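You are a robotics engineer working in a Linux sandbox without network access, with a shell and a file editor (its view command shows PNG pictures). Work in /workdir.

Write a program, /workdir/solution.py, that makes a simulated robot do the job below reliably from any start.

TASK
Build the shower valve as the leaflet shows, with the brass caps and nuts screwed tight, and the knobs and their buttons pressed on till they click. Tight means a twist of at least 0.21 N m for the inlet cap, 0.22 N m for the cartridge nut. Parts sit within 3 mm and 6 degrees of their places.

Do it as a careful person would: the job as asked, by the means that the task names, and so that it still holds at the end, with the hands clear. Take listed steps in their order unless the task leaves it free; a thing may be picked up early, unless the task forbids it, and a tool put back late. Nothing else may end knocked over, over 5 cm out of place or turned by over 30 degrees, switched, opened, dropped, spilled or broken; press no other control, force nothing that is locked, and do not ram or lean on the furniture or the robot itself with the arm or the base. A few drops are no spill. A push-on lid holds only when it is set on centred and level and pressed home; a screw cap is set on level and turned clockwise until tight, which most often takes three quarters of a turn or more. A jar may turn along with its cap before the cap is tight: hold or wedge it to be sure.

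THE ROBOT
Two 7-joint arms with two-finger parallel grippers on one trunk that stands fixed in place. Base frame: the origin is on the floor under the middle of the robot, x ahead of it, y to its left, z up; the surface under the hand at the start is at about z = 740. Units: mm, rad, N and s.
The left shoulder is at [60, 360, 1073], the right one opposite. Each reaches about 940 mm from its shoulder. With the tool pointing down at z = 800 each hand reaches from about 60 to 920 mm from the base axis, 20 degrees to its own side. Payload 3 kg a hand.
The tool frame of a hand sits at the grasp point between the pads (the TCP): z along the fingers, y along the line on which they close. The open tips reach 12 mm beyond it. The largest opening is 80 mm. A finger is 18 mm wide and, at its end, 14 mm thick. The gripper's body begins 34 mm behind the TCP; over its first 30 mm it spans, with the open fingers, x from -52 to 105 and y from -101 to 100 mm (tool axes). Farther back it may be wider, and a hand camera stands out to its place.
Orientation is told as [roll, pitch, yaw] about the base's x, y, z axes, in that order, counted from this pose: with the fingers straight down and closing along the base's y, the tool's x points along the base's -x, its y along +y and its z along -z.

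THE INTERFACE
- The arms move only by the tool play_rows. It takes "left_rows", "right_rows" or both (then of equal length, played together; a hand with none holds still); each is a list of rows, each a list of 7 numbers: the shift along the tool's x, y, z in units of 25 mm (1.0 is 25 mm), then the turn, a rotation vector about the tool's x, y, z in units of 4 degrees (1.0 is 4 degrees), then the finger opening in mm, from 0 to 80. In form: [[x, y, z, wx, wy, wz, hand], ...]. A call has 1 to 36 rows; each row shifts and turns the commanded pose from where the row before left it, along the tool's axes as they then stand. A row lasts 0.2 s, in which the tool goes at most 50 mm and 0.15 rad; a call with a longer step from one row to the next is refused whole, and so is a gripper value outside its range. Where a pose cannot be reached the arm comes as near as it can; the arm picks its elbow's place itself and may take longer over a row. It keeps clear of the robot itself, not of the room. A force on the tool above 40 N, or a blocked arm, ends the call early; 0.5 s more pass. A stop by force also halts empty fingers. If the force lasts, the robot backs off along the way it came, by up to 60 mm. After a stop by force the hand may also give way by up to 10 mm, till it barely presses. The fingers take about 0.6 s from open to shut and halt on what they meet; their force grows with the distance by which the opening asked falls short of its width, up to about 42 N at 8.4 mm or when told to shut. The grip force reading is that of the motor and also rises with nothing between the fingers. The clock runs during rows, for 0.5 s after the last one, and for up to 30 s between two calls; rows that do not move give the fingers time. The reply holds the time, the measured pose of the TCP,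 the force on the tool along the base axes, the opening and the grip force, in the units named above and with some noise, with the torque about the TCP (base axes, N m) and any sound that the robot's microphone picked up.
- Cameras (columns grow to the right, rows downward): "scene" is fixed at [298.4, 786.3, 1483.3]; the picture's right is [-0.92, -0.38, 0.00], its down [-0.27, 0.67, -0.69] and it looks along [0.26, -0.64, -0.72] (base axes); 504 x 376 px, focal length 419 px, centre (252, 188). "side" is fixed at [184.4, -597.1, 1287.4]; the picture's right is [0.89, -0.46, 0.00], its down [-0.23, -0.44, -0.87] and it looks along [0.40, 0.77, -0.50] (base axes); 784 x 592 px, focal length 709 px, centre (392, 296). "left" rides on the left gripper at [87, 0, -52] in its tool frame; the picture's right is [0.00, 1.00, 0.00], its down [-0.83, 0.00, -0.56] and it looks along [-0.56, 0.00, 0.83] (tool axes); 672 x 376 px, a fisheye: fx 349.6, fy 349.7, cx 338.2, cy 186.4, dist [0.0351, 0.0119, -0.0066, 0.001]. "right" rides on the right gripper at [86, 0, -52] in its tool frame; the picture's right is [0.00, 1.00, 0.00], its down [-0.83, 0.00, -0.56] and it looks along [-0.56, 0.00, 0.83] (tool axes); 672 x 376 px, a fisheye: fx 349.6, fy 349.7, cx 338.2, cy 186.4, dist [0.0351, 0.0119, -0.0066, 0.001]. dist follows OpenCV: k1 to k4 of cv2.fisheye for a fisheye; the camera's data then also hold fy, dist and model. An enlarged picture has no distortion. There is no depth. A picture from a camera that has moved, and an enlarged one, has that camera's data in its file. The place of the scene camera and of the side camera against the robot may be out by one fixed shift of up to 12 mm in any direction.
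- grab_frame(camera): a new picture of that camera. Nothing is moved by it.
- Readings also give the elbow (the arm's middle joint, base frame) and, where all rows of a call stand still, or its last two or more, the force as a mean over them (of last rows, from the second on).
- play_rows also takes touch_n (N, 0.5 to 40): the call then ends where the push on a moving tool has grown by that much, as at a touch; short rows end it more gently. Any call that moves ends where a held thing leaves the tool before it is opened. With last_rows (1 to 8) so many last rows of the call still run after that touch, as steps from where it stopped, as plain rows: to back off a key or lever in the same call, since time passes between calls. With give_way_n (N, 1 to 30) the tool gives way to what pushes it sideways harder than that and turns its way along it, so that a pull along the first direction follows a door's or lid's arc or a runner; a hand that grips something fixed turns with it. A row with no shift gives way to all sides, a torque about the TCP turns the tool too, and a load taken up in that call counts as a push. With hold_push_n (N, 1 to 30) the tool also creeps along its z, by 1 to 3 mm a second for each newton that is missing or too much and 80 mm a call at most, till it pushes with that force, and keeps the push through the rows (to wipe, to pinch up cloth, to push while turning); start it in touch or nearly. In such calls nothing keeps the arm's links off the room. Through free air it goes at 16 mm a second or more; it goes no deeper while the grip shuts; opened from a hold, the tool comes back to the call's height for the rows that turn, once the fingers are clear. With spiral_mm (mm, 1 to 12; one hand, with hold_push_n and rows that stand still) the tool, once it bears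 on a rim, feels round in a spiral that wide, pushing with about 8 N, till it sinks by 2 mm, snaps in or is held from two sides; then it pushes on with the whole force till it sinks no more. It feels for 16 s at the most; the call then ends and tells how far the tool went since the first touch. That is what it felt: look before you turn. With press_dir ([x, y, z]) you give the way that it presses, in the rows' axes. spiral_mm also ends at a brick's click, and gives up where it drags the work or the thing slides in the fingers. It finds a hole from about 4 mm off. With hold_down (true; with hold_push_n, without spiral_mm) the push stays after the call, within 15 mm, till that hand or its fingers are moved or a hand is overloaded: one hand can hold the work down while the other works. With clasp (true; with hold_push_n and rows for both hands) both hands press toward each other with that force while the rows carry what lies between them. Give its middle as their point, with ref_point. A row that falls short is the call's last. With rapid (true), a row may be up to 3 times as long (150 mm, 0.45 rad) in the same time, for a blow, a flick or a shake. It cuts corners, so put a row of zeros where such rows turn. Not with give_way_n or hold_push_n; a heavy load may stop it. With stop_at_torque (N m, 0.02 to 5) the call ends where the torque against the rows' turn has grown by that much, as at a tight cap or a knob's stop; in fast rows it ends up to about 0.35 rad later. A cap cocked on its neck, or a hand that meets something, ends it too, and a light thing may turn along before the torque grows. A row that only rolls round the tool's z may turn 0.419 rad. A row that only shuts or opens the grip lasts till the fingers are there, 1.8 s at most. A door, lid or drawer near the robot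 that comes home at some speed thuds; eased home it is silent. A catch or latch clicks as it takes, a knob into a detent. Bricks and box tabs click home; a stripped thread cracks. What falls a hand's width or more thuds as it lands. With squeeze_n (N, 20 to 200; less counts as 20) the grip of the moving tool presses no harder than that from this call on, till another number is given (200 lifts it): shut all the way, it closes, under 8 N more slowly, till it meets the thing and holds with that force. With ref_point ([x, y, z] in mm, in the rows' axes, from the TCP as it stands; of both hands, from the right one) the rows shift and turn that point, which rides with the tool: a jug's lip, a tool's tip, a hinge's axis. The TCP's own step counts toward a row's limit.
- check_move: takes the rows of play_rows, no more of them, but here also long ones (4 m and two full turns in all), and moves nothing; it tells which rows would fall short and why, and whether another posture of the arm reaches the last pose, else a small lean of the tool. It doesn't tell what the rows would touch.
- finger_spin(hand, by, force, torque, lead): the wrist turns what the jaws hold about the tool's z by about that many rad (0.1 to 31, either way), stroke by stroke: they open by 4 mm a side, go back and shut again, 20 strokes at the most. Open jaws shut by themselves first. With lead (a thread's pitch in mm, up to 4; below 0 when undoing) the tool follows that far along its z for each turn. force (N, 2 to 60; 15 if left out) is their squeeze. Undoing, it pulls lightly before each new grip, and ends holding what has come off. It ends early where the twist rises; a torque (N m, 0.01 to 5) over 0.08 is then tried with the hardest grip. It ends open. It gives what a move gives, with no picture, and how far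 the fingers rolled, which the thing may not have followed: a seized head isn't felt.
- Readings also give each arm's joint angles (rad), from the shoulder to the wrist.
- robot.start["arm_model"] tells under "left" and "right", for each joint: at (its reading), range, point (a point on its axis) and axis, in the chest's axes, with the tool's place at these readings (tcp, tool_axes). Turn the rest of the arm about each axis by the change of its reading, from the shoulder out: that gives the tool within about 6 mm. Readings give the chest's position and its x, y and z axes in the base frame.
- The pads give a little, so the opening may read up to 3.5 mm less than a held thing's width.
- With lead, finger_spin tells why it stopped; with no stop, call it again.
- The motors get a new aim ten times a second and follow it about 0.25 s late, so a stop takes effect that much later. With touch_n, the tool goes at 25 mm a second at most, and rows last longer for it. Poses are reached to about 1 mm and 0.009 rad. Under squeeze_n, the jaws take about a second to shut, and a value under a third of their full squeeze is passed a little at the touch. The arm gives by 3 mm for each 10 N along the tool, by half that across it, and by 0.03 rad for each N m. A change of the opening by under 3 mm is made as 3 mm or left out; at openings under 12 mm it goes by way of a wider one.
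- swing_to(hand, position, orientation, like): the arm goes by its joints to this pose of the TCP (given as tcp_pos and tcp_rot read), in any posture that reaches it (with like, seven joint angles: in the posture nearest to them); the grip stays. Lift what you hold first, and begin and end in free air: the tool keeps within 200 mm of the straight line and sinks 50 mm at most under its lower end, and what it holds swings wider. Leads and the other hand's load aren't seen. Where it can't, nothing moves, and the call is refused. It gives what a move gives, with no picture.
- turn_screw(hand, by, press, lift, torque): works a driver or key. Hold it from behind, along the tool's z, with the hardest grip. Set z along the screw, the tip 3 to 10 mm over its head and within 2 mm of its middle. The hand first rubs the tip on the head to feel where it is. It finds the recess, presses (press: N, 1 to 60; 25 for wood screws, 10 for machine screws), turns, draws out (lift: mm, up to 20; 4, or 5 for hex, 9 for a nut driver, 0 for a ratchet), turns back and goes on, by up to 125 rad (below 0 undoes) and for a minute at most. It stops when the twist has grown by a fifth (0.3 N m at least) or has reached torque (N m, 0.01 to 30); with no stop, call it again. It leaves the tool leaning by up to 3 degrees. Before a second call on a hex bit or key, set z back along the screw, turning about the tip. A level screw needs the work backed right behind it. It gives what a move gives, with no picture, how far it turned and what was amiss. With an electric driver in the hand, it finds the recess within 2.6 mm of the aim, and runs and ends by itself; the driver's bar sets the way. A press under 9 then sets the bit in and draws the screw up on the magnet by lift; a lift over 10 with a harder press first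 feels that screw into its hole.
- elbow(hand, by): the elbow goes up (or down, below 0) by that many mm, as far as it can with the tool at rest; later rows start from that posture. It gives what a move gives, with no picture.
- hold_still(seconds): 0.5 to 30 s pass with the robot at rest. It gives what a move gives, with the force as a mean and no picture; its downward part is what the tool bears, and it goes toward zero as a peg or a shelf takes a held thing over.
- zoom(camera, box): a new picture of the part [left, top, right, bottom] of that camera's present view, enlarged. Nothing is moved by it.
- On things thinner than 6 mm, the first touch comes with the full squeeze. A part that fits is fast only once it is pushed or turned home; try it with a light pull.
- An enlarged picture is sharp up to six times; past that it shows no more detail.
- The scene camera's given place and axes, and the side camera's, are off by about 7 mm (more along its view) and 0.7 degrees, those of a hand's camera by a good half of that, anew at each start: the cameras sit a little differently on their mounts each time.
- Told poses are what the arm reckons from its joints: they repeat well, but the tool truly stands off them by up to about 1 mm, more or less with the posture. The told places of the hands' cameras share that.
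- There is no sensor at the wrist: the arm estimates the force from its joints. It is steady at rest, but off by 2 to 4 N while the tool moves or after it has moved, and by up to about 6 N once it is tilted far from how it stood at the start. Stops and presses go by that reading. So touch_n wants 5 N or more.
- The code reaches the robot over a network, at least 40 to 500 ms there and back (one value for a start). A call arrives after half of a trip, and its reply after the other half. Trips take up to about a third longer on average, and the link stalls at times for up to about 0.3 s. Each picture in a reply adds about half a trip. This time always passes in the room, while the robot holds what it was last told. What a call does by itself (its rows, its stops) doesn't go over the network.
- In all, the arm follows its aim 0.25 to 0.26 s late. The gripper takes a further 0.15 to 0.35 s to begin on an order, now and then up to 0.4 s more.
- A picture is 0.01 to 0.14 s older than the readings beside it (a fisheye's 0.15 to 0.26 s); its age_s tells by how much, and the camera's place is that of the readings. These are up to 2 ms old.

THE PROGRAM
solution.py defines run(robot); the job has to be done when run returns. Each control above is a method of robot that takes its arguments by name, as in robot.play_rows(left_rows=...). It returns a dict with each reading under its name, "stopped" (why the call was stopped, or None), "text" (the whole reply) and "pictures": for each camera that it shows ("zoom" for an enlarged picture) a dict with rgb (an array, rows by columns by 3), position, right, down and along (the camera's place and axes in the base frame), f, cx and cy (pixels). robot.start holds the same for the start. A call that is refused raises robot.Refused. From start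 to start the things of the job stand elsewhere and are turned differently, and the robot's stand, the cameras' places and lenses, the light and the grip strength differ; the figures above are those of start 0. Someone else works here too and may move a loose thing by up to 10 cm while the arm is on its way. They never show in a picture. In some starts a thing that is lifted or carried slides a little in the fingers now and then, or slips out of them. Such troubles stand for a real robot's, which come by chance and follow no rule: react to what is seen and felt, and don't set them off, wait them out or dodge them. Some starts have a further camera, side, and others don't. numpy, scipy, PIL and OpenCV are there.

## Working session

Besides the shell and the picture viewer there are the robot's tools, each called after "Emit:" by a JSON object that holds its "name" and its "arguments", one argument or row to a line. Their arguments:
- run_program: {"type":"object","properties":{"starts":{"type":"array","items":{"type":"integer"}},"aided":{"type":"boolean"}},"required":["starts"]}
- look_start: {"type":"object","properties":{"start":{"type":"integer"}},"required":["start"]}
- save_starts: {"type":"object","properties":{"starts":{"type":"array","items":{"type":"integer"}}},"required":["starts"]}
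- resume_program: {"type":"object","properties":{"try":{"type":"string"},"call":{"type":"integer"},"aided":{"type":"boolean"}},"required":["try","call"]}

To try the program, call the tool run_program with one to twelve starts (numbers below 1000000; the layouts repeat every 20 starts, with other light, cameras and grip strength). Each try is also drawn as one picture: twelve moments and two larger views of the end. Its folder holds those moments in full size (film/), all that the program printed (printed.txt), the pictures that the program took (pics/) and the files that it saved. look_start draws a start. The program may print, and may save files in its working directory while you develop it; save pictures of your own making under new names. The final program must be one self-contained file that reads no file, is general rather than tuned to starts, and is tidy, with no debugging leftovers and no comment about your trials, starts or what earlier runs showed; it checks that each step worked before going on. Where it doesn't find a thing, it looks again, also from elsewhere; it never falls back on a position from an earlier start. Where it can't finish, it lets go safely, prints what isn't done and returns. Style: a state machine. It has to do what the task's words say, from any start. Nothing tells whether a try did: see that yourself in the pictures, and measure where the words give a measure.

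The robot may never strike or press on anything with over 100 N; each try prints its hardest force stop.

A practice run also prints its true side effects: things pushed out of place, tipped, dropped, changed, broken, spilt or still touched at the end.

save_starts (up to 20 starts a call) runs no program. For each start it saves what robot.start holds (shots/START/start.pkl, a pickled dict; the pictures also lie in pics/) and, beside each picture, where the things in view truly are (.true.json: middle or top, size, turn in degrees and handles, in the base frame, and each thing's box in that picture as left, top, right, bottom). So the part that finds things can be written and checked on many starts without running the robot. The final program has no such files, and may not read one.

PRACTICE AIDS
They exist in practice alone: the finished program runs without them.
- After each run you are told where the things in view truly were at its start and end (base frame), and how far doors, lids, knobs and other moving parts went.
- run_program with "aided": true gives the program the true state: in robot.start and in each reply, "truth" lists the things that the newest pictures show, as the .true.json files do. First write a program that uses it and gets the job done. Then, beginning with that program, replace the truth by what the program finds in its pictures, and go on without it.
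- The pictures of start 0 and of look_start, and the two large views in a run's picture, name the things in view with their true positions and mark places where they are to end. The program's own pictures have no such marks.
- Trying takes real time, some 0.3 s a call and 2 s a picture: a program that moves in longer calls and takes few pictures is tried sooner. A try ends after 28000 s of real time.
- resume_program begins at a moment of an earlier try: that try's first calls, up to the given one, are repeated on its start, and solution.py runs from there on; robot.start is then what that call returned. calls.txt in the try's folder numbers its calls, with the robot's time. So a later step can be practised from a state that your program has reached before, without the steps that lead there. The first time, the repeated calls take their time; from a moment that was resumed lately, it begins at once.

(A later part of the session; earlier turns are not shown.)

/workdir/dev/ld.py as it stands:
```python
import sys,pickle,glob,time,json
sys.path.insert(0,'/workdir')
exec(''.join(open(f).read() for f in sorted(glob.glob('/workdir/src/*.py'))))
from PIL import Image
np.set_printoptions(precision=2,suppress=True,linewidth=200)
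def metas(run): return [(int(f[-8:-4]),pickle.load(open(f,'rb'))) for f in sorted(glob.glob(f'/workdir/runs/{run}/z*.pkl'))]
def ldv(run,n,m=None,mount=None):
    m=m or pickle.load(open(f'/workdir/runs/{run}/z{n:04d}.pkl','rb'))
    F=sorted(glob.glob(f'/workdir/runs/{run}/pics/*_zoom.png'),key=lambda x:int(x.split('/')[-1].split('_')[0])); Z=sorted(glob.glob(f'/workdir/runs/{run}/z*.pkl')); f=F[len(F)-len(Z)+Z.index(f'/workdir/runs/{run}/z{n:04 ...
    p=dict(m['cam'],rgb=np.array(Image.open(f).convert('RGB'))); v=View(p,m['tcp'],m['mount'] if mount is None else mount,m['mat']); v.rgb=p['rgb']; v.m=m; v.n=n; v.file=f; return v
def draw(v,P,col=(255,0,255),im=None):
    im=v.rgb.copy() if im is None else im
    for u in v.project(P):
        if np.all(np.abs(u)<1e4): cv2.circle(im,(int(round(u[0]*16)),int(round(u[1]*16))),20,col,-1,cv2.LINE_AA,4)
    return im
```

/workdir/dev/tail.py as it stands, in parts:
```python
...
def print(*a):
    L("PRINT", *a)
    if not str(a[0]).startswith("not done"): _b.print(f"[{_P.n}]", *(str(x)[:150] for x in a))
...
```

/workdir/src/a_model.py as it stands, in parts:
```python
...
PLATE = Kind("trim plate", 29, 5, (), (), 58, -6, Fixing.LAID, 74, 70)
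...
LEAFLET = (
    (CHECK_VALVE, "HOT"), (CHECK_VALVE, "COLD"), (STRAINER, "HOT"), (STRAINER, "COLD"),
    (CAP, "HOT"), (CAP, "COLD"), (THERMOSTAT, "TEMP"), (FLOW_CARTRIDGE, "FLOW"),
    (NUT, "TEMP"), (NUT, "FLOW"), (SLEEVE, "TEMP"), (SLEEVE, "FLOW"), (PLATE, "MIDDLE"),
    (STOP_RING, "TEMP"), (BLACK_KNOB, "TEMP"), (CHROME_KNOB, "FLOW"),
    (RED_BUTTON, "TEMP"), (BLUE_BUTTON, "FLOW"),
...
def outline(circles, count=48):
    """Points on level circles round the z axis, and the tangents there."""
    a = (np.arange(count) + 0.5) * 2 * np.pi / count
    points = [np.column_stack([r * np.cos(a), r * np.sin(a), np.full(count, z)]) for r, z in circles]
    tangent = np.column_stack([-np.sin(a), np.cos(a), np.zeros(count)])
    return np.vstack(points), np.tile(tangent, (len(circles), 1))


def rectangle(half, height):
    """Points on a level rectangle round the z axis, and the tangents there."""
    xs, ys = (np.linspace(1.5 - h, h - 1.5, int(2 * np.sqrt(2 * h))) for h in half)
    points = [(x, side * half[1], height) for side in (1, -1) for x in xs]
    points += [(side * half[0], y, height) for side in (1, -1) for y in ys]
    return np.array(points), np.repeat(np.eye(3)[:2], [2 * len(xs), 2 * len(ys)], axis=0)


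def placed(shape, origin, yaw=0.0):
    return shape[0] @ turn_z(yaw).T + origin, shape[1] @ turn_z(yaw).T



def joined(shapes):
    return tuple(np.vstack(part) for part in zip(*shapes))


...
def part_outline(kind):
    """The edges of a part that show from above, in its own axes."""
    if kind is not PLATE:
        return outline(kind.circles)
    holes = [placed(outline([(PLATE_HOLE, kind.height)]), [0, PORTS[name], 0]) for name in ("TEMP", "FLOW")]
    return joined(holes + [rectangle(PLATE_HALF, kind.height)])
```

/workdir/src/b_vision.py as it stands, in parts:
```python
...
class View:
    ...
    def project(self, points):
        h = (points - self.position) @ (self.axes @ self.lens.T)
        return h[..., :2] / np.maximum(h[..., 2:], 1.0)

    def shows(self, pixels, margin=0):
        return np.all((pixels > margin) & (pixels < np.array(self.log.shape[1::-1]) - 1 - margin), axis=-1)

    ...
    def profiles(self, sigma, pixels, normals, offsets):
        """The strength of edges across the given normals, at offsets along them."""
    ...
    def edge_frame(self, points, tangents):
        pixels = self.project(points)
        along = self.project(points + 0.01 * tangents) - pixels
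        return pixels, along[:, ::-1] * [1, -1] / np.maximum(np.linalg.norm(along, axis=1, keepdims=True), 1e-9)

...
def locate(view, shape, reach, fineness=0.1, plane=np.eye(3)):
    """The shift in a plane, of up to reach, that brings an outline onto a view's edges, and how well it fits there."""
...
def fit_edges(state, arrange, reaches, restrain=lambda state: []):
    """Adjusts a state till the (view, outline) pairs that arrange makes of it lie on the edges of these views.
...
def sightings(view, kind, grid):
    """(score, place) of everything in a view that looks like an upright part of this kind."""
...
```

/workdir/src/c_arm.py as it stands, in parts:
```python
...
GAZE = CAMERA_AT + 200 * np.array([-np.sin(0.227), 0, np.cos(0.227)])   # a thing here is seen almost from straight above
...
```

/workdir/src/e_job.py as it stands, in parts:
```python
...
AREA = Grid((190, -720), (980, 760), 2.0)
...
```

```bash
cd /workdir/dev && cat > r3.py <<'EOF'
from ld import *
K={k.name:k for k,_ in LEAFLET}
R={}
for run in sys.argv[1:]:
  last=None
  for n,m in metas(run):
    if m['state']=='pick' and last!=(m['step'],'pick') and m['tcp'][2]>860:
        kind=LEAFLET[m['step']][0]; v=ldv(run,n,m)
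        g=m['tcp']+m['axes']@GAZE; foot=np.array([*g[:2],740.])
        if kind is PLATE:
            T=[t for t in m['truth'] if t['name']==kind.name]
            if not T or T[0]['foot_top_z'][0]!=752: continue
            foot[2]=752
            def arr(x): return [(v,placed(joined([placed(outline([(x[3],5)]),[0,s*x[4],0]) for s in(1,-1)]+[rectangle((x[5],124),5)]),[*x[:2],752],x[2]))]
            x,s=fit_edges([*foot[:2],0,22.3,36,29],arr,(2,1,.6,.4)); print('plate',x,s); Image.fromarray(draw(v,arr(x)[0][1][0])).save('/workdir/pics/b.png'); continue
        foot=foot+locate(v,placed(part_outline(kind),foot),8)[0]
        C=np.array(kind.circles)
        x,s=fit_edges(np.r_[foot[:2],C[:,0]*1.01],lambda x:[(v,placed(outline(np.c_[x[2:],C[:,1]]),[*x[:2],740]))],(.8,.6,.4,.4))
        if s>.5: R.setdefault(kind.name,[]).append(np.r_[x[2:],s])
for k,r in R.items(): print(k,K[k].circles,np.median(r,0),np.std(r,0),len(r))
EOF
python3 r3.py 025_start1 025_start2
cat > s1.py <<'EOF'
from ld import *
run='025_start1'
V=[ldv(run,n,m) for n,m in metas(run) if 269<n<282 and m['state']=='search']
for v in V:
    print(v.n,v.tcp)
    for k in dict.fromkeys(k for k,_ in LEAFLET):
        if k is not PLATE: print('  ',k.name,[(round(float(s),2),p.round()) for s,p in sightings(v,k,AREA) if s>.25])
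Image.fromarray(np.hstack([v.rgb for v in V])).save('/workdir/pics/a.png')
EOF
python3 s1.py | sed 's/array//g'
```

```text
272 [ 268.4  -56.4 1060.3]
   check valve []
   gauze strainer [(0.29, ([ 441., -135.])), (0.39, ([436., 132.])), (0.55, ([443., -48.])), (0.58, ([443., -23.])), (0.57, ([442.,  23.])), (0.55, ([443.,  48.])), (0.36, ([498.,  40.])), (0.39, ([ 516., -129.])), (0.48, ([ 515., -102.])), (0.41, ([ 534., -102.]))]
   inlet cap [(0.72, ([299., -91.])), (0.36, ([326.,  -4.])), (0.32, ([331.,  -6.])), (0.65, ([ 338., -233.])), (0.28, ([461., 104.])), (0.4, ([478., 123.])), (0.38, ([ 482., -123.])), (0.31, ([506.,  18.])), (0.26, ([506., -76.])), (0.3, ([505., -60.])), (0.26, ([506.,  -6.])), (0.28, ([506.,  79.])), (0.44, ([521., 122.])), (0.53, ([ 547., -200.])), (0.44, ([ 564., -212.]))]
   thermostat cartridge []
   flow cartridge []
   cartridge nut [(0.33, ([298., -89.])), (0.35, ([ 338., -240.])), (0.75, ([340.,  -0.])), (0.25, ([466., -99.])), (0.34, ([ 492., -121.])), (0.32, ([494., 130.])), (0.26, ([ 508., -129.])), (0.36, ([527., 125.])), (0.65, ([ 578., -211.]))]
   chrome sleeve [(0.34, ([420., -38.])), (0.34, ([425.,  30.])), (0.39, ([ 501., -106.]))]
   stop ring [(0.3, ([330.,  -3.])), (0.77, ([ 347., -244.])), (0.25, ([484., 120.])), (0.32, ([ 500., -128.])), (0.46, ([498., 141.])), (0.3, ([501., -28.])), (0.27, ([504.,  50.])), (0.33, ([ 503., -108.])), (0.27, ([503., -94.])), (0.3, ([ 514., -126.])), (0.47, ([ 562., -209.]))]
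   black knob [(0.34, ([431.,  -7.])), (0.33, ([432., -76.])), (0.32, ([432., -66.])), (0.29, ([432.,  57.])), (0.3, ([432.,  75.])), (0.34, ([ 432., -120.])), (0.63, ([526., 163.]))]
   chrome knob [(0.31, ([432., -34.])), (0.36, ([435.,  36.])), (0.35, ([436., -38.])), (0.25, ([441., 118.])), (0.37, ([ 511., -104.])), (0.34, ([518., -98.]))]
   red knob button [(0.4, ([444.,  91.])), (0.41, ([444., 104.]))]
   blue knob button [(0.31, ([ 442., -102.]))]
275 [ 314.6  -57.1 1060. ]
   check valve []
   gauze strainer [(0.37, ([436., 132.])), (0.53, ([443., -49.])), (0.56, ([442., -24.])), (0.53, ([441.,  23.])), (0.55, ([444.,  48.])), (0.44, ([ 510., -104.])), (0.25, ([ 516., -135.])), (0.41, ([ 527., -103.])), (0.31, ([592., 219.])), (0.31, ([595.,  87.])), (0.29, ([592., 145.])), (0.3, ([594., 189.])), (0.31, ([628., -36.]))]
   inlet cap [(0.75, ([299., -91.])), (0.29, ([328.,  -4.])), (0.37, ([332.,  -5.])), (0.66, ([ 341., -234.])), (0.31, ([461., 104.])), (0.26, ([ 461., -104.])), (0.33, ([ 477., -104.])), (0.4, ([484., 128.])), (0.32, ([ 480., -123.])), (0.28, ([506., -76.])), (0.3, ([505., -60.])), (0.26, ([505.,  -8.])), (0.31, ([503.,  18.])), (0.28, ([504.,  72.])), (0.28, ([504.,  78.])), (0.39, ([514., 124.])), (0.52, ([ 551., -199.])), (0.43, ([ 573., -204.]))]
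   thermostat cartridge []
   flow cartridge []
   cartridge nut [(0.3, ([299., -88.])), (0.77, ([340.,  -0.])), (0.37, ([ 348., -236.])), (0.3, ([ 492., -122.])), (0.32, ([492., 131.])), (0.34, ([523., 125.])), (0.7, ([ 578., -212.]))]
   chrome sleeve [(0.32, ([422., -38.])), (0.32, ([430.,  29.])), (0.37, ([ 497., -107.]))]
   stop ring [(0.29, ([329.,  -3.])), (0.8, ([ 347., -246.])), (0.26, ([480., 120.])), (0.27, ([498., -32.])), (0.26, ([498.,  54.])), (0.46, ([493., 140.])), (0.26, ([ 504., -128.])), (0.45, ([ 562., -202.])), (0.4, ([ 589., -219.]))]
   black knob [(0.31, ([433.,  -7.])), (0.31, ([433., -76.])), (0.3, ([433., -61.])), (0.27, ([434.,  56.])), (0.28, ([436.,  74.])), (0.35, ([ 434., -122.])), (0.26, ([433., 112.])), (0.27, ([ 509., -122.])), (0.64, ([526., 163.]))]
   chrome knob [(0.31, ([434., -34.])), (0.36, ([438., -39.])), (0.36, ([437.,  30.])), (0.36, ([ 512., -112.])), (0.34, ([ 513., -100.]))]
   red knob button [(0.39, ([444.,  92.])), (0.41, ([444., 104.])), (0.62, ([ 625., -174.]))]
   blue knob button [(0.32, ([ 442., -102.])), (0.57, ([614.,  36.]))]
278 [ 403.7  -56.7 1059.7]
   check valve []
   gauze strainer [(0.31, ([ 438., -134.])), (0.46, ([442., -49.])), (0.39, ([441., -36.])), (0.48, ([443., -24.])), (0.48, ([442.,  22.])), (0.48, ([444.,  48.])), (0.3, ([438., 132.])), (0.38, ([ 512., -102.])), (0.25, ([ 518., -136.])), (0.29, ([595.,  85.])), (0.26, ([596., 140.])), (0.29, ([594., 189.])), (0.29, ([622., -22.])), (0.26, ([637.,  86.])), (0.31, ([638., 186.])), (0.25, ([638., 141.])), (0.32, ([637.,  -8.])), (0.29, ([642., -27.]))]
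   inlet cap [(0.41, ([344.,  -6.])), (0.27, ([466., 108.])), (0.4, ([ 472., -105.])), (0.35, ([483., 128.])), (0.26, ([500.,  78.])), (0.28, ([500., -78.])), (0.34, ([505., 123.])), (0.44, ([ 556., -201.])), (0.38, ([ 576., -204.]))]
   thermostat cartridge [(0.32, ([436.,  96.])), (0.56, ([ 632., -177.]))]
   flow cartridge [(0.52, ([622.,  37.]))]
   cartridge nut [(0.81, ([340.,  -0.])), (0.28, ([ 484., -123.])), (0.27, ([495., 129.])), (0.32, ([508., 125.])), (0.72, ([ 578., -212.]))]
   chrome sleeve [(0.3, ([436., -38.])), (0.29, ([436.,  29.])), (0.29, ([494., -92.])), (0.34, ([ 494., -109.])), (0.6, ([611., -23.]))]
   stop ring [(0.26, ([333., -12.])), (0.27, ([338.,   4.])), (0.43, ([488., 140.])), (0.36, ([ 489., -129.])), (0.43, ([ 572., -209.])), (0.33, ([ 588., -220.]))]
   black knob [(0.28, ([ 507., -122.]))]
   chrome knob [(0.25, ([434.,  19.])), (0.31, ([441.,  36.])), (0.26, ([442., -50.])), (0.33, ([ 502., -100.])), (0.33, ([ 505., -110.])), (0.72, ([623., -21.]))]
   red knob button [(0.39, ([444.,  90.])), (0.4, ([440., 104.])), (0.6, ([ 625., -174.])), (0.5, ([ 649., -184.]))]
   blue knob button [(0.31, ([ 441., -104.])), (0.31, ([440., -94.])), (0.56, ([614.,  34.])), (0.44, ([632.,  44.]))]Traceback (most recent call last):
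  File "/workdir/dev/r3.py", line 15, in <module>
    x,s=fit_edges([*foot[:2],0,22.3,36,29],arr,(2,1,.6,.4)); print('plate',x,s); Image.fromarray(draw(v,arr(x)[0][1][0])).save('/workdir/pics/b.png'); continue
        ~~~~~~~~~^^^^^^^^^^^^^^^^^^^^^^^^^^^^^^^^^^^^^^^^^^
  File "<string>", line 274, in fit_edges
    return func(*args, **kwargs)
    result = trf(vector_fun.fun, vector_fun.jac, x0, f0, J0, lb, ub, ftol, xtol,
                 gtol, max_nfev, x_scale, loss_function, tr_solver,
                 tr_options.copy(), verbose, callback=callback_wrapped)
    return trf_no_bounds(
        fun, jac, x0, f0, J0, ftol, xtol, gtol, max_nfev, x_scale,
        loss_function, tr_solver, tr_options, verbose, callback=callback)
    f_new = fun(x_new)
    self._update_fun()
    ~~~~~~~~~~~~~~~~^^
    self.f = self.fun_wrapped(xp_copy(self.x))
             ~~~~~~~~~~~~~~~~^^^^^^^^^^^^^^^^^
    return np.atleast_1d(self.fun(x))
                         ~~~~~~~~^^^
    return self.f(x, *self.args, **self.kwargs)
           ~~~~~~^^^^^^^^^^^^^^^^^^^^^^^^^^^^^^
  File "<string>", line 265, in misfits
ValueError: operands could not be broadcast together with shapes (663872,2) (188,2) 
```

View /workdir/pics/a.png

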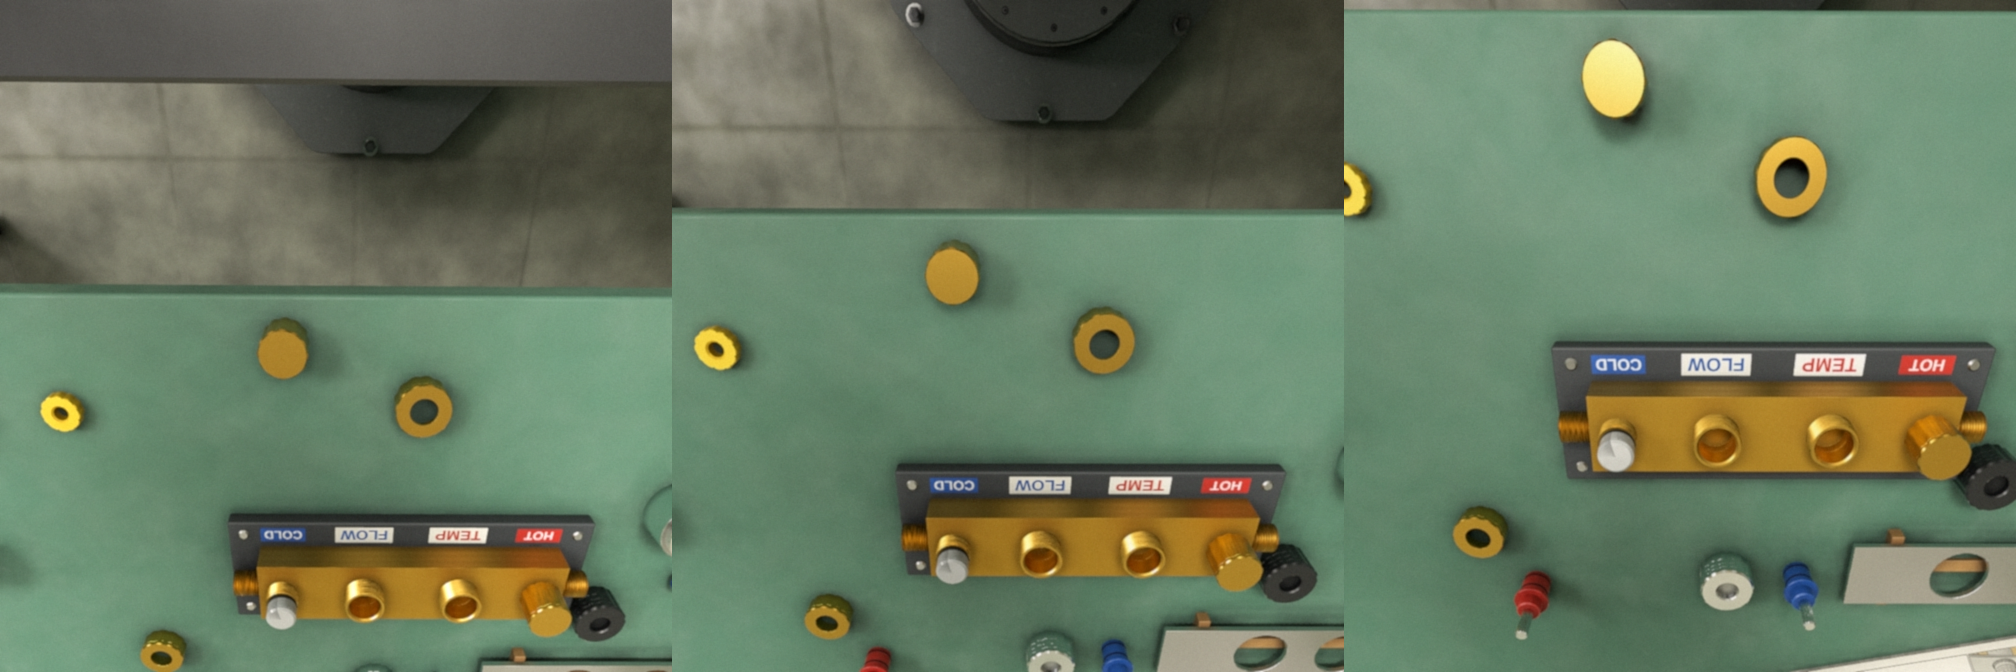

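View /workdir/pics/b.png

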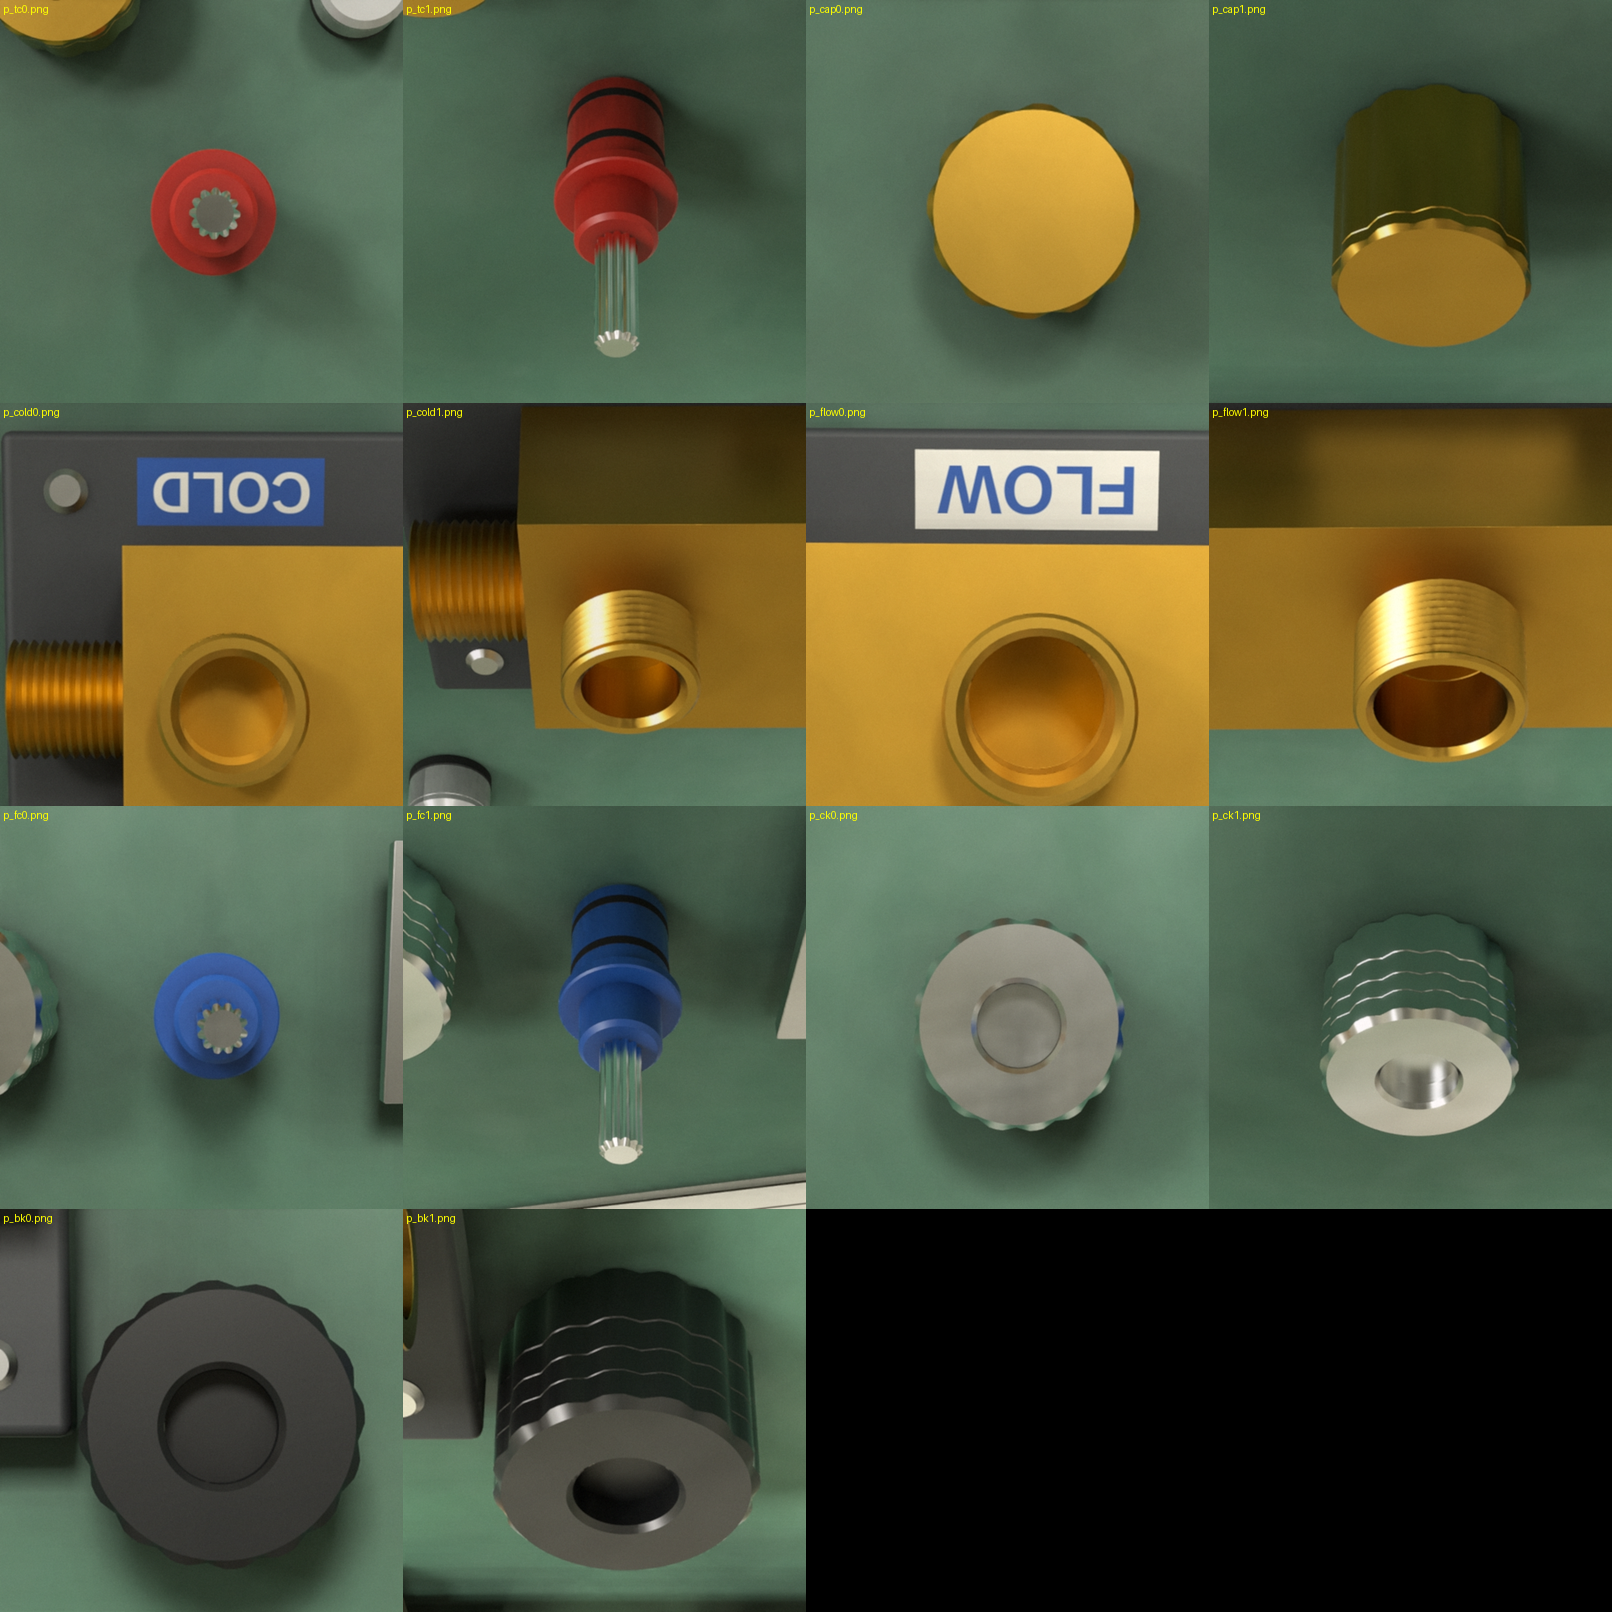

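```bash
cd /workdir/dev && sed -i 's/\[rectangle((x\[5\],124),5)\]/[(RC[0]*[x[5]\/29,1,1],RC[1])]/; s/^R={}/R={}; RC=rectangle((29,124),5)/' r3.py && python3 r3.py 025_start1 025_start2
```

```text
plate [616.67 200.46  -0.    22.77  36.62  30.36] 0.6
plate [716.34 199.88  -0.    22.03  35.34  30.39] 0.5343511450381679
check valve ((7.9, 20), (6.9, 21), (4.9, 21)) [8.05 7.01 4.97 0.9 ] [0.01 0.01 0.02 0.03] 4
gauze strainer ((10.68, 13.5), (9.17, 15)) [10.85  9.32  0.85] [0.01 0.   0.02] 4
inlet cap ((14.3, 27),) [14.56  1.  ] [0.01 0.  ] 6
thermostat cartridge ((13.3, 26.8), (8.9, 37), (7.87, 38)) [13.53  9.03  8.    0.82] [0.   0.   0.01 0.  ] 2
flow cartridge ((13.3, 26.8), (8.9, 37), (7.87, 38)) [13.56  9.04  8.01  0.84] [0.02 0.01 0.   0.01] 2
cartridge nut ((17.9, 17), (9.4, 17)) [18.26  9.57  1.  ] [0.01 0.03 0.01] 4
chrome sleeve ((21.7, 38.6), (20.3, 40), (5.2, 40)) [22.   20.6   5.25  0.96] [0.03 0.02 0.05 0.02] 4
```

View /workdir/pics/b.png

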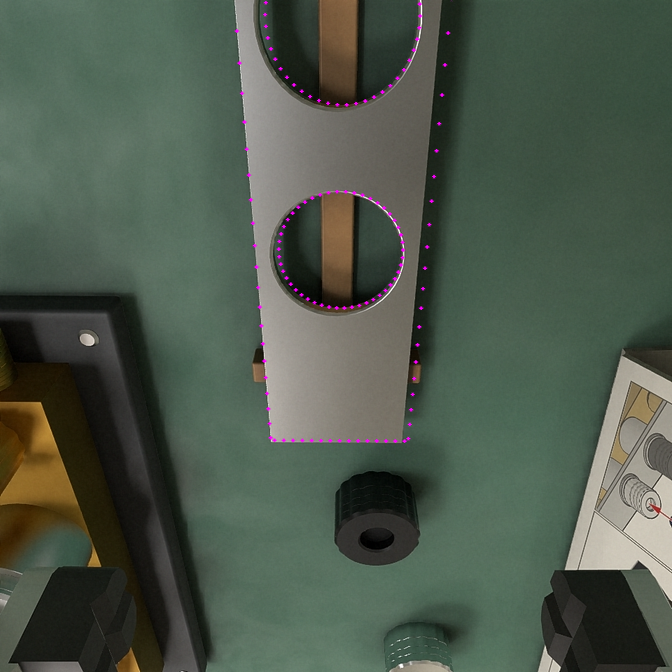

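```bash
cd /workdir/dev && sed -i 's/\[\*foot\[:2\],0,22.3,36,29\],arr,(2,1,.6,.4)/[*foot[:2],0,24,36,29],arr,(1.2,.8,.6,.4)/' r3.py && python3 r3.py 025_start1 025_start2 | grep plate; cd ..; grep -n "^SET_ASIDE 5" -B16 runs/025_start1/log.txt | cut -c1-200; sed -n '/^SCREW 8/,/^CHECK 8/p' runs/025_start1/log.txt | grep "torque" | cut -c1-210;  sed -n '/^INSERT 6/,/^CHOOSE 7/p' runs/025_start1/log.txt | cut -c1-210; sed -n '/^INSERT 10/,/^CHOOSE 11/p' runs/025_start1/log.txt | cut -c1-210
```

```text
plate [615.98 200.5    0.    23.51  36.57  29.74] 0.68
plate [715.04 198.68  -0.    22.91  35.42  29.08] 0.8721804511278195
332-    match [0.48 0.13 0.  ] 0.6458333333333334
333-    pinpoint inlet cap (array([299.28, -91.07, 740.  ]), 0.0) truth-found (array([-0.28,  0.07, -0.5 ]), 0, -167.0, [740.0, 767.0])
334-  295 t=422.5 play_ r n=3 {} p=[297.5, -90.1, 831.5] r=[-0.003, 0.0, -2.353] F=[1.5, -2.0, 0.2] Tz=-0.03 w=44.5 g=0.2 q7=-3.067  
335-  296 t=426.7 play_ r n=18 {'touch_n': 7.0} p=[297.3, -91.1, 761.2] r=[-0.005, 0.003, -2.353] F=[1.7, -0.5, -2.8] Tz=-0.01 w=44.5 g=0.0 q7=-2.74  
336-  297 t=428.5 play_ r n=1 {'squeeze_n': 200} p=[297.1, -91.3, 761.0] r=[-0.005, 0.002, -2.353] F=[1.6, -0.8, -2.8] Tz=-0.01 w=30.6 g=27.3 q7=-2.738  
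337-  298 zoom [223, 147, 453, 376] tcp=[297.1 -91.3 761. ] cmd-meas=[2.18 0.23 1.2 ]
338-    held inlet cap [-0.56  0.95] truth-exp (array([0.92, 1.26, 1.7 ]), 0, -167.0, [740.0, 767.0])
339-  299 t=429.6 play_ r n=2 {} p=[297.6, -90.3, 781.4] r=[-0.005, 0.002, -2.353] F=[2.5, 0.7, -2.7] Tz=0.1 w=30.6 g=26.8 q7=-2.791  
340-ALIGN 5 call 299
341-  300 t=432.2 play_ r n=10 {} p=[446.7, -124.8, 924.9] r=[-0.002, -0.002, -2.428] F=[1.4, -0.1, -1.9] Tz=-0.01 w=30.6 g=26.8 q7=-3.328  
342-  301 zoom [226, 0, 458, 232] tcp=[ 446.7 -124.8  924.9] cmd-meas=[ 1.9  -0.16  0.97]
343-  302 zoom [223, 147, 453, 376] tcp=[ 446.7 -124.8  924.9] cmd-meas=[ 1.9  -0.16  0.97]
344-    held inlet cap [0.78 1.02] truth-exp (array([1.32, 0.8 , 0.8 ]), 0, -171.0, [904.0, 931.0])
345-PRINT ALIGN: the inlet cap has slid in the fingers
346-RECOVER 5 call 302
347-  303 t=433.3 play_ r n=1 {} p=[446.6, -124.7, 925.0] r=[-0.002, -0.002, -2.428] F=[1.5, -0.1, -1.9] Tz=-0.01 w=30.6 g=27.4 q7=-3.328  
348:SET_ASIDE 5 call 303
  435 t=655.0 play_ r n=26 {'hold_push_n': 7, 'stop_at_torque': 0.3} p=[480.1, 36.0, 809.3] r=[-0.002, -0.002, -0.955] F=[-2.9, -1.6, 6.5] Tz=0.0 w=37.2 g=27.2 q7=1.351  
  442 t=669.1 play_ r n=17 {'stop_at_torque': 0.25} p=[479.7, 36.0, 808.6] r=[0.0, 0.003, -0.955] F=[-0.9, 1.5, 3.1] Tz=-0.09 w=37.2 g=23.9 q7=1.346  
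  448 t=681.9 play_ r n=17 {'stop_at_torque': 0.25} p=[479.9, 35.8, 807.9] r=[0.0, -0.002, -0.958] F=[1.6, -2.2, -0.8] Tz=-0.06 w=37.1 g=23.5 q7=1.365  
  454 t=693.4 play_ r n=17 {'stop_at_torque': 0.25} p=[480.8, 35.9, 807.2] r=[0.0, 0.0, 0.053] F=[2.6, -1.9, 0.7] Tz=-0.13 w=37.1 g=22.8 q7=0.468 row 15 (right hand): the torque grew by the amount asked 
  460 t=699.8 play_ r n=13 {'stop_at_torque': 0.25} p=[480.2, 35.7, 807.2] r=[0.002, 0.003, 1.543] F=[0.2, 0.6, 0.1] Tz=-0.08 w=36.9 g=26.6 q7=-0.829 row 2 (right hand): the torque grew by the amount asked 
  466 t=705.5 play_ r n=20 {'stop_at_torque': 0.38} p=[480.1, 35.9, 807.2] r=[0.002, 0.001, 1.541] F=[0.7, 0.7, -0.2] Tz=-0.19 w=36.9 g=27.0 q7=-0.827 row 2 (right hand): the torque grew by the amount asked 
  472 t=711.8 play_ r n=11 {'stop_at_torque': 0.25} p=[480.1, 36.1, 807.3] r=[0.002, 0.002, 1.548] F=[0.9, 0.4, -0.1] Tz=-0.14 w=36.8 g=26.8 q7=-0.831 row 2 (right hand): the torque grew by the amount asked 
INSERT 6 call 384
  385 t=561.1 play_ r n=5 {} p=[480.2, 35.3, 840.3] r=[0.0, 0.0, 1.576] F=[2.5, -0.8, -0.2] Tz=-0.12 w=16.9 g=27.2 q7=-0.757  
  386 t=563.1 play_ r n=16 {'touch_n': 7.0} p=[480.6, 35.6, 833.1] r=[-0.002, -0.002, 1.576] F=[2.2, 1.0, -1.4] Tz=-0.07 w=16.9 g=27.0 q7=-0.754 row 7 (right hand): TOUCH 
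PRESS 6 call 386
  387 t=567.0 play_ r n=17 {'hold_push_n': 14} p=[480.6, 35.9, 820.5] r=[-0.002, -0.005, 1.573] F=[-1.6, -2.8, 12.4] Tz=-0.12 w=16.9 g=27.3 q7=-0.74  
  388 t=571.0 play_ r n=17 {'hold_push_n': 24} p=[480.6, 35.9, 811.4] r=[0.0, -0.005, 1.566] F=[-5.1, -4.8, 23.6] Tz=-0.1 w=16.6 g=27.0 q7=-0.726  
  389 t=575.0 play_ r n=17 {'hold_push_n': 30} p=[480.6, 36.2, 811.3] r=[-0.002, -0.007, 1.567] F=[-4.3, -7.3, 31.5] Tz=-0.13 w=16.6 g=27.4 q7=-0.719  
CHECK 6 call 389
  390 t=575.8 play_ r n=1 {} p=[480.6, 36.2, 811.3] r=[0.0, -0.007, 1.571] F=[3.6, 1.1, 7.6] Tz=-0.17 w=16.6 g=26.9 q7=-0.723  
  391 t=577.4 play_ r n=1 {} p=[480.5, 36.1, 811.2] r=[0.0, -0.007, 1.571] F=[3.3, -0.5, -0.5] Tz=-0.16 w=26.7 g=0.0 q7=-0.721  
  392 t=578.8 play_ r n=4 {} p=[478.5, 34.0, 854.8] r=[0.0, -0.007, 1.571] F=[1.3, 1.0, 0.1] Tz=-0.05 w=26.7 g=0.0 q7=-0.738  
  393 t=579.5 play_ r n=1 {} p=[480.0, 35.5, 855.1] r=[0.0, -0.005, 1.571] F=[1.1, 0.7, 0.2] Tz=-0.09 w=26.7 g=0.2 q7=-0.738  
  394 t=580.7 play_ r n=1 {} p=[480.0, 35.5, 855.0] r=[0.0, -0.005, 1.572] F=[1.2, 0.8, 0.3] Tz=-0.09 w=0.0 g=21.5 q7=-0.738  
  395 t=582.6 play_ r n=10 {'touch_n': 7.0} p=[480.3, 35.6, 848.5] r=[0.0, -0.005, 1.572] F=[0.2, 0.2, 1.2] Tz=0.1 w=0.0 g=20.6 q7=-0.735 row 7 (right hand): TOUCH 
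  396 t=583.8 play_ r n=3 {} p=[480.0, 34.9, 915.1] r=[0.0, -0.007, 1.571] F=[3.2, 1.1, -1.3] Tz=-0.18 w=0.0 g=20.4 q7=-0.763  
  397 t=584.6 swing r n=0 {'position': [480.36189958059185, 35.42305501838688, 915.0], 'orientation': [0.0, 0.0, 1.5715875070292966]} p=[480.0, 35.0, 914.8] r=[0.0, -0.005, 1.571] F=[3.1, 1.1, -1.2] Tz=-0.17 w=
fitted: thermostat cartridge on TEMP
CHOOSE 7 call 397
INSERT 10 call 559
  560 t=856.5 play_ r n=5 {} p=[479.7, 35.4, 871.1] r=[-0.002, -0.002, 1.569] F=[0.8, -1.3, -1.0] Tz=0.02 w=48.8 g=27.3 q7=-0.862  
  561 t=863.6 play_ r n=32 {'touch_n': 7.0} p=[480.0, 36.1, 811.5] r=[-0.002, -0.002, 1.569] F=[1.1, -1.6, 1.6] Tz=-0.01 w=48.8 g=26.9 q7=-0.873 row 32 (right hand): TOUCH 
CHECK 10 call 561
  562 t=864.8 play_ r n=1 {} p=[479.9, 36.1, 811.4] r=[-0.002, -0.002, 1.569] F=[1.1, -1.4, 1.1] Tz=-0.04 w=58.8 g=0.1 q7=-0.873  
  563 t=866.0 play_ r n=3 {} p=[479.1, 35.6, 843.5] r=[-0.002, 0.0, 1.569] F=[2.5, -0.6, 1.7] Tz=0.07 w=58.8 g=0.1 q7=-0.862  
  564 t=866.7 play_ r n=1 {} p=[479.2, 35.7, 843.6] r=[-0.002, -0.002, 1.569] F=[2.4, -0.6, 1.9] Tz=0.06 w=58.8 g=0.2 q7=-0.862  
  565 t=868.6 play_ r n=1 {} p=[479.1, 35.7, 843.8] r=[-0.002, 0.0, 1.569] F=[3.0, -0.3, 2.2] Tz=-0.08 w=16.4 g=0.1 q7=-0.862  
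  566 t=870.8 play_ r n=10 {'touch_n': 7.0} p=[480.2, 35.8, 832.6] r=[-0.002, 0.0, 1.569] F=[2.6, -1.2, 1.7] Tz=-0.03 w=16.4 g=0.1 q7=-0.864 row 8 (right hand): TOUCH 
  567 t=872.2 play_ r n=4 {} p=[479.4, 35.5, 914.5] r=[-0.002, 0.0, 1.569] F=[1.9, -0.1, -1.3] Tz=-0.07 w=16.4 g=0.1 q7=-0.84  
  568 t=873.0 swing r n=0 {'position': [480.01061753274075, 35.57319495078633, 915.0], 'orientation': [0.0, 0.0, 1.5715875070292966]} p=[479.4, 35.6, 914.9] r=[-0.002, 0.0, 1.569] F=[1.8, -0.4, -0.9] Tz=0.03 w=
fitted: chrome sleeve on TEMP
CHOOSE 11 call 568
```

```bash
cd /workdir/dev && cat > r4.py <<'EOF'
from ld import *
RC=rectangle((29,124),5)
ims=[]
for run,x0 in(('025_start1',615),('025_start2',715)):
    ns=[n for n,m in metas(run) if m['step']==12][:4]
    v=ldv(run,ns[0])
    x,s=fit_edges([x0,200,0,29],lambda x:[(v,placed((RC[0]*[x[3]/29,1,1],RC[1]),[*x[:2],752],x[2]))],(1.2,.8,.5)); print(x,s)
    for y in(-36,36):
        P,T=placed(outline([(23,5)],200),[x[0],200+y,752]); px,nr=v.edge_frame(P,T); ok=v.shows(px,10)
        rs=np.arange(21,26,.2); print(y,np.array([v.profiles(1,v.project(placed(outline([(r,5)],200),[x[0],200+y,752])[0])[ok],nr[ok],np.zeros(1)).mean() for r in rs]))
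    ims+=[ldv(run,n).rgb for n in ns[:2]]
Image.fromarray(np.hstack([cv2.resize(ims[0][160:360,240:440],(672,672),interpolation=cv2.INTER_CUBIC),cv2.resize(ims[1],(672,672))])).save('/workdir/pics/a.png')
EOF
python3 r4.py
```

```text
[615.28 200.58  -0.    28.99] 0.9818181818181818
-36 [0.26 0.22 0.2  0.22 0.26 0.32 0.38 0.46 0.57 0.64 0.66 0.6  0.47 0.32 0.26 0.28 0.26 0.18 0.1  0.05 0.02 0.01 0.01 0.01 0.01]
36 [0.1  0.09 0.09 0.18 0.35 0.51 0.64 0.73 0.74 0.66 0.54 0.45 0.37 0.31 0.31 0.29 0.21 0.11 0.04 0.02 0.01 0.01 0.01 0.01 0.01]
[715.03 198.75  -0.    29.08] 0.9649122807017544
-36 [0.31 0.41 0.49 0.55 0.6  0.62 0.6  0.54 0.5  0.52 0.57 0.59 0.56 0.48 0.4  0.33 0.28 0.24 0.21 0.18 0.15 0.12 0.09 0.06 0.03]
36 [0.09 0.08 0.07 0.07 0.1  0.14 0.17 0.22 0.36 0.6  0.78 0.83 0.8  0.7  0.57 0.47 0.42 0.38 0.31 0.23 0.14 0.07 0.03 0.02 0.01]
```

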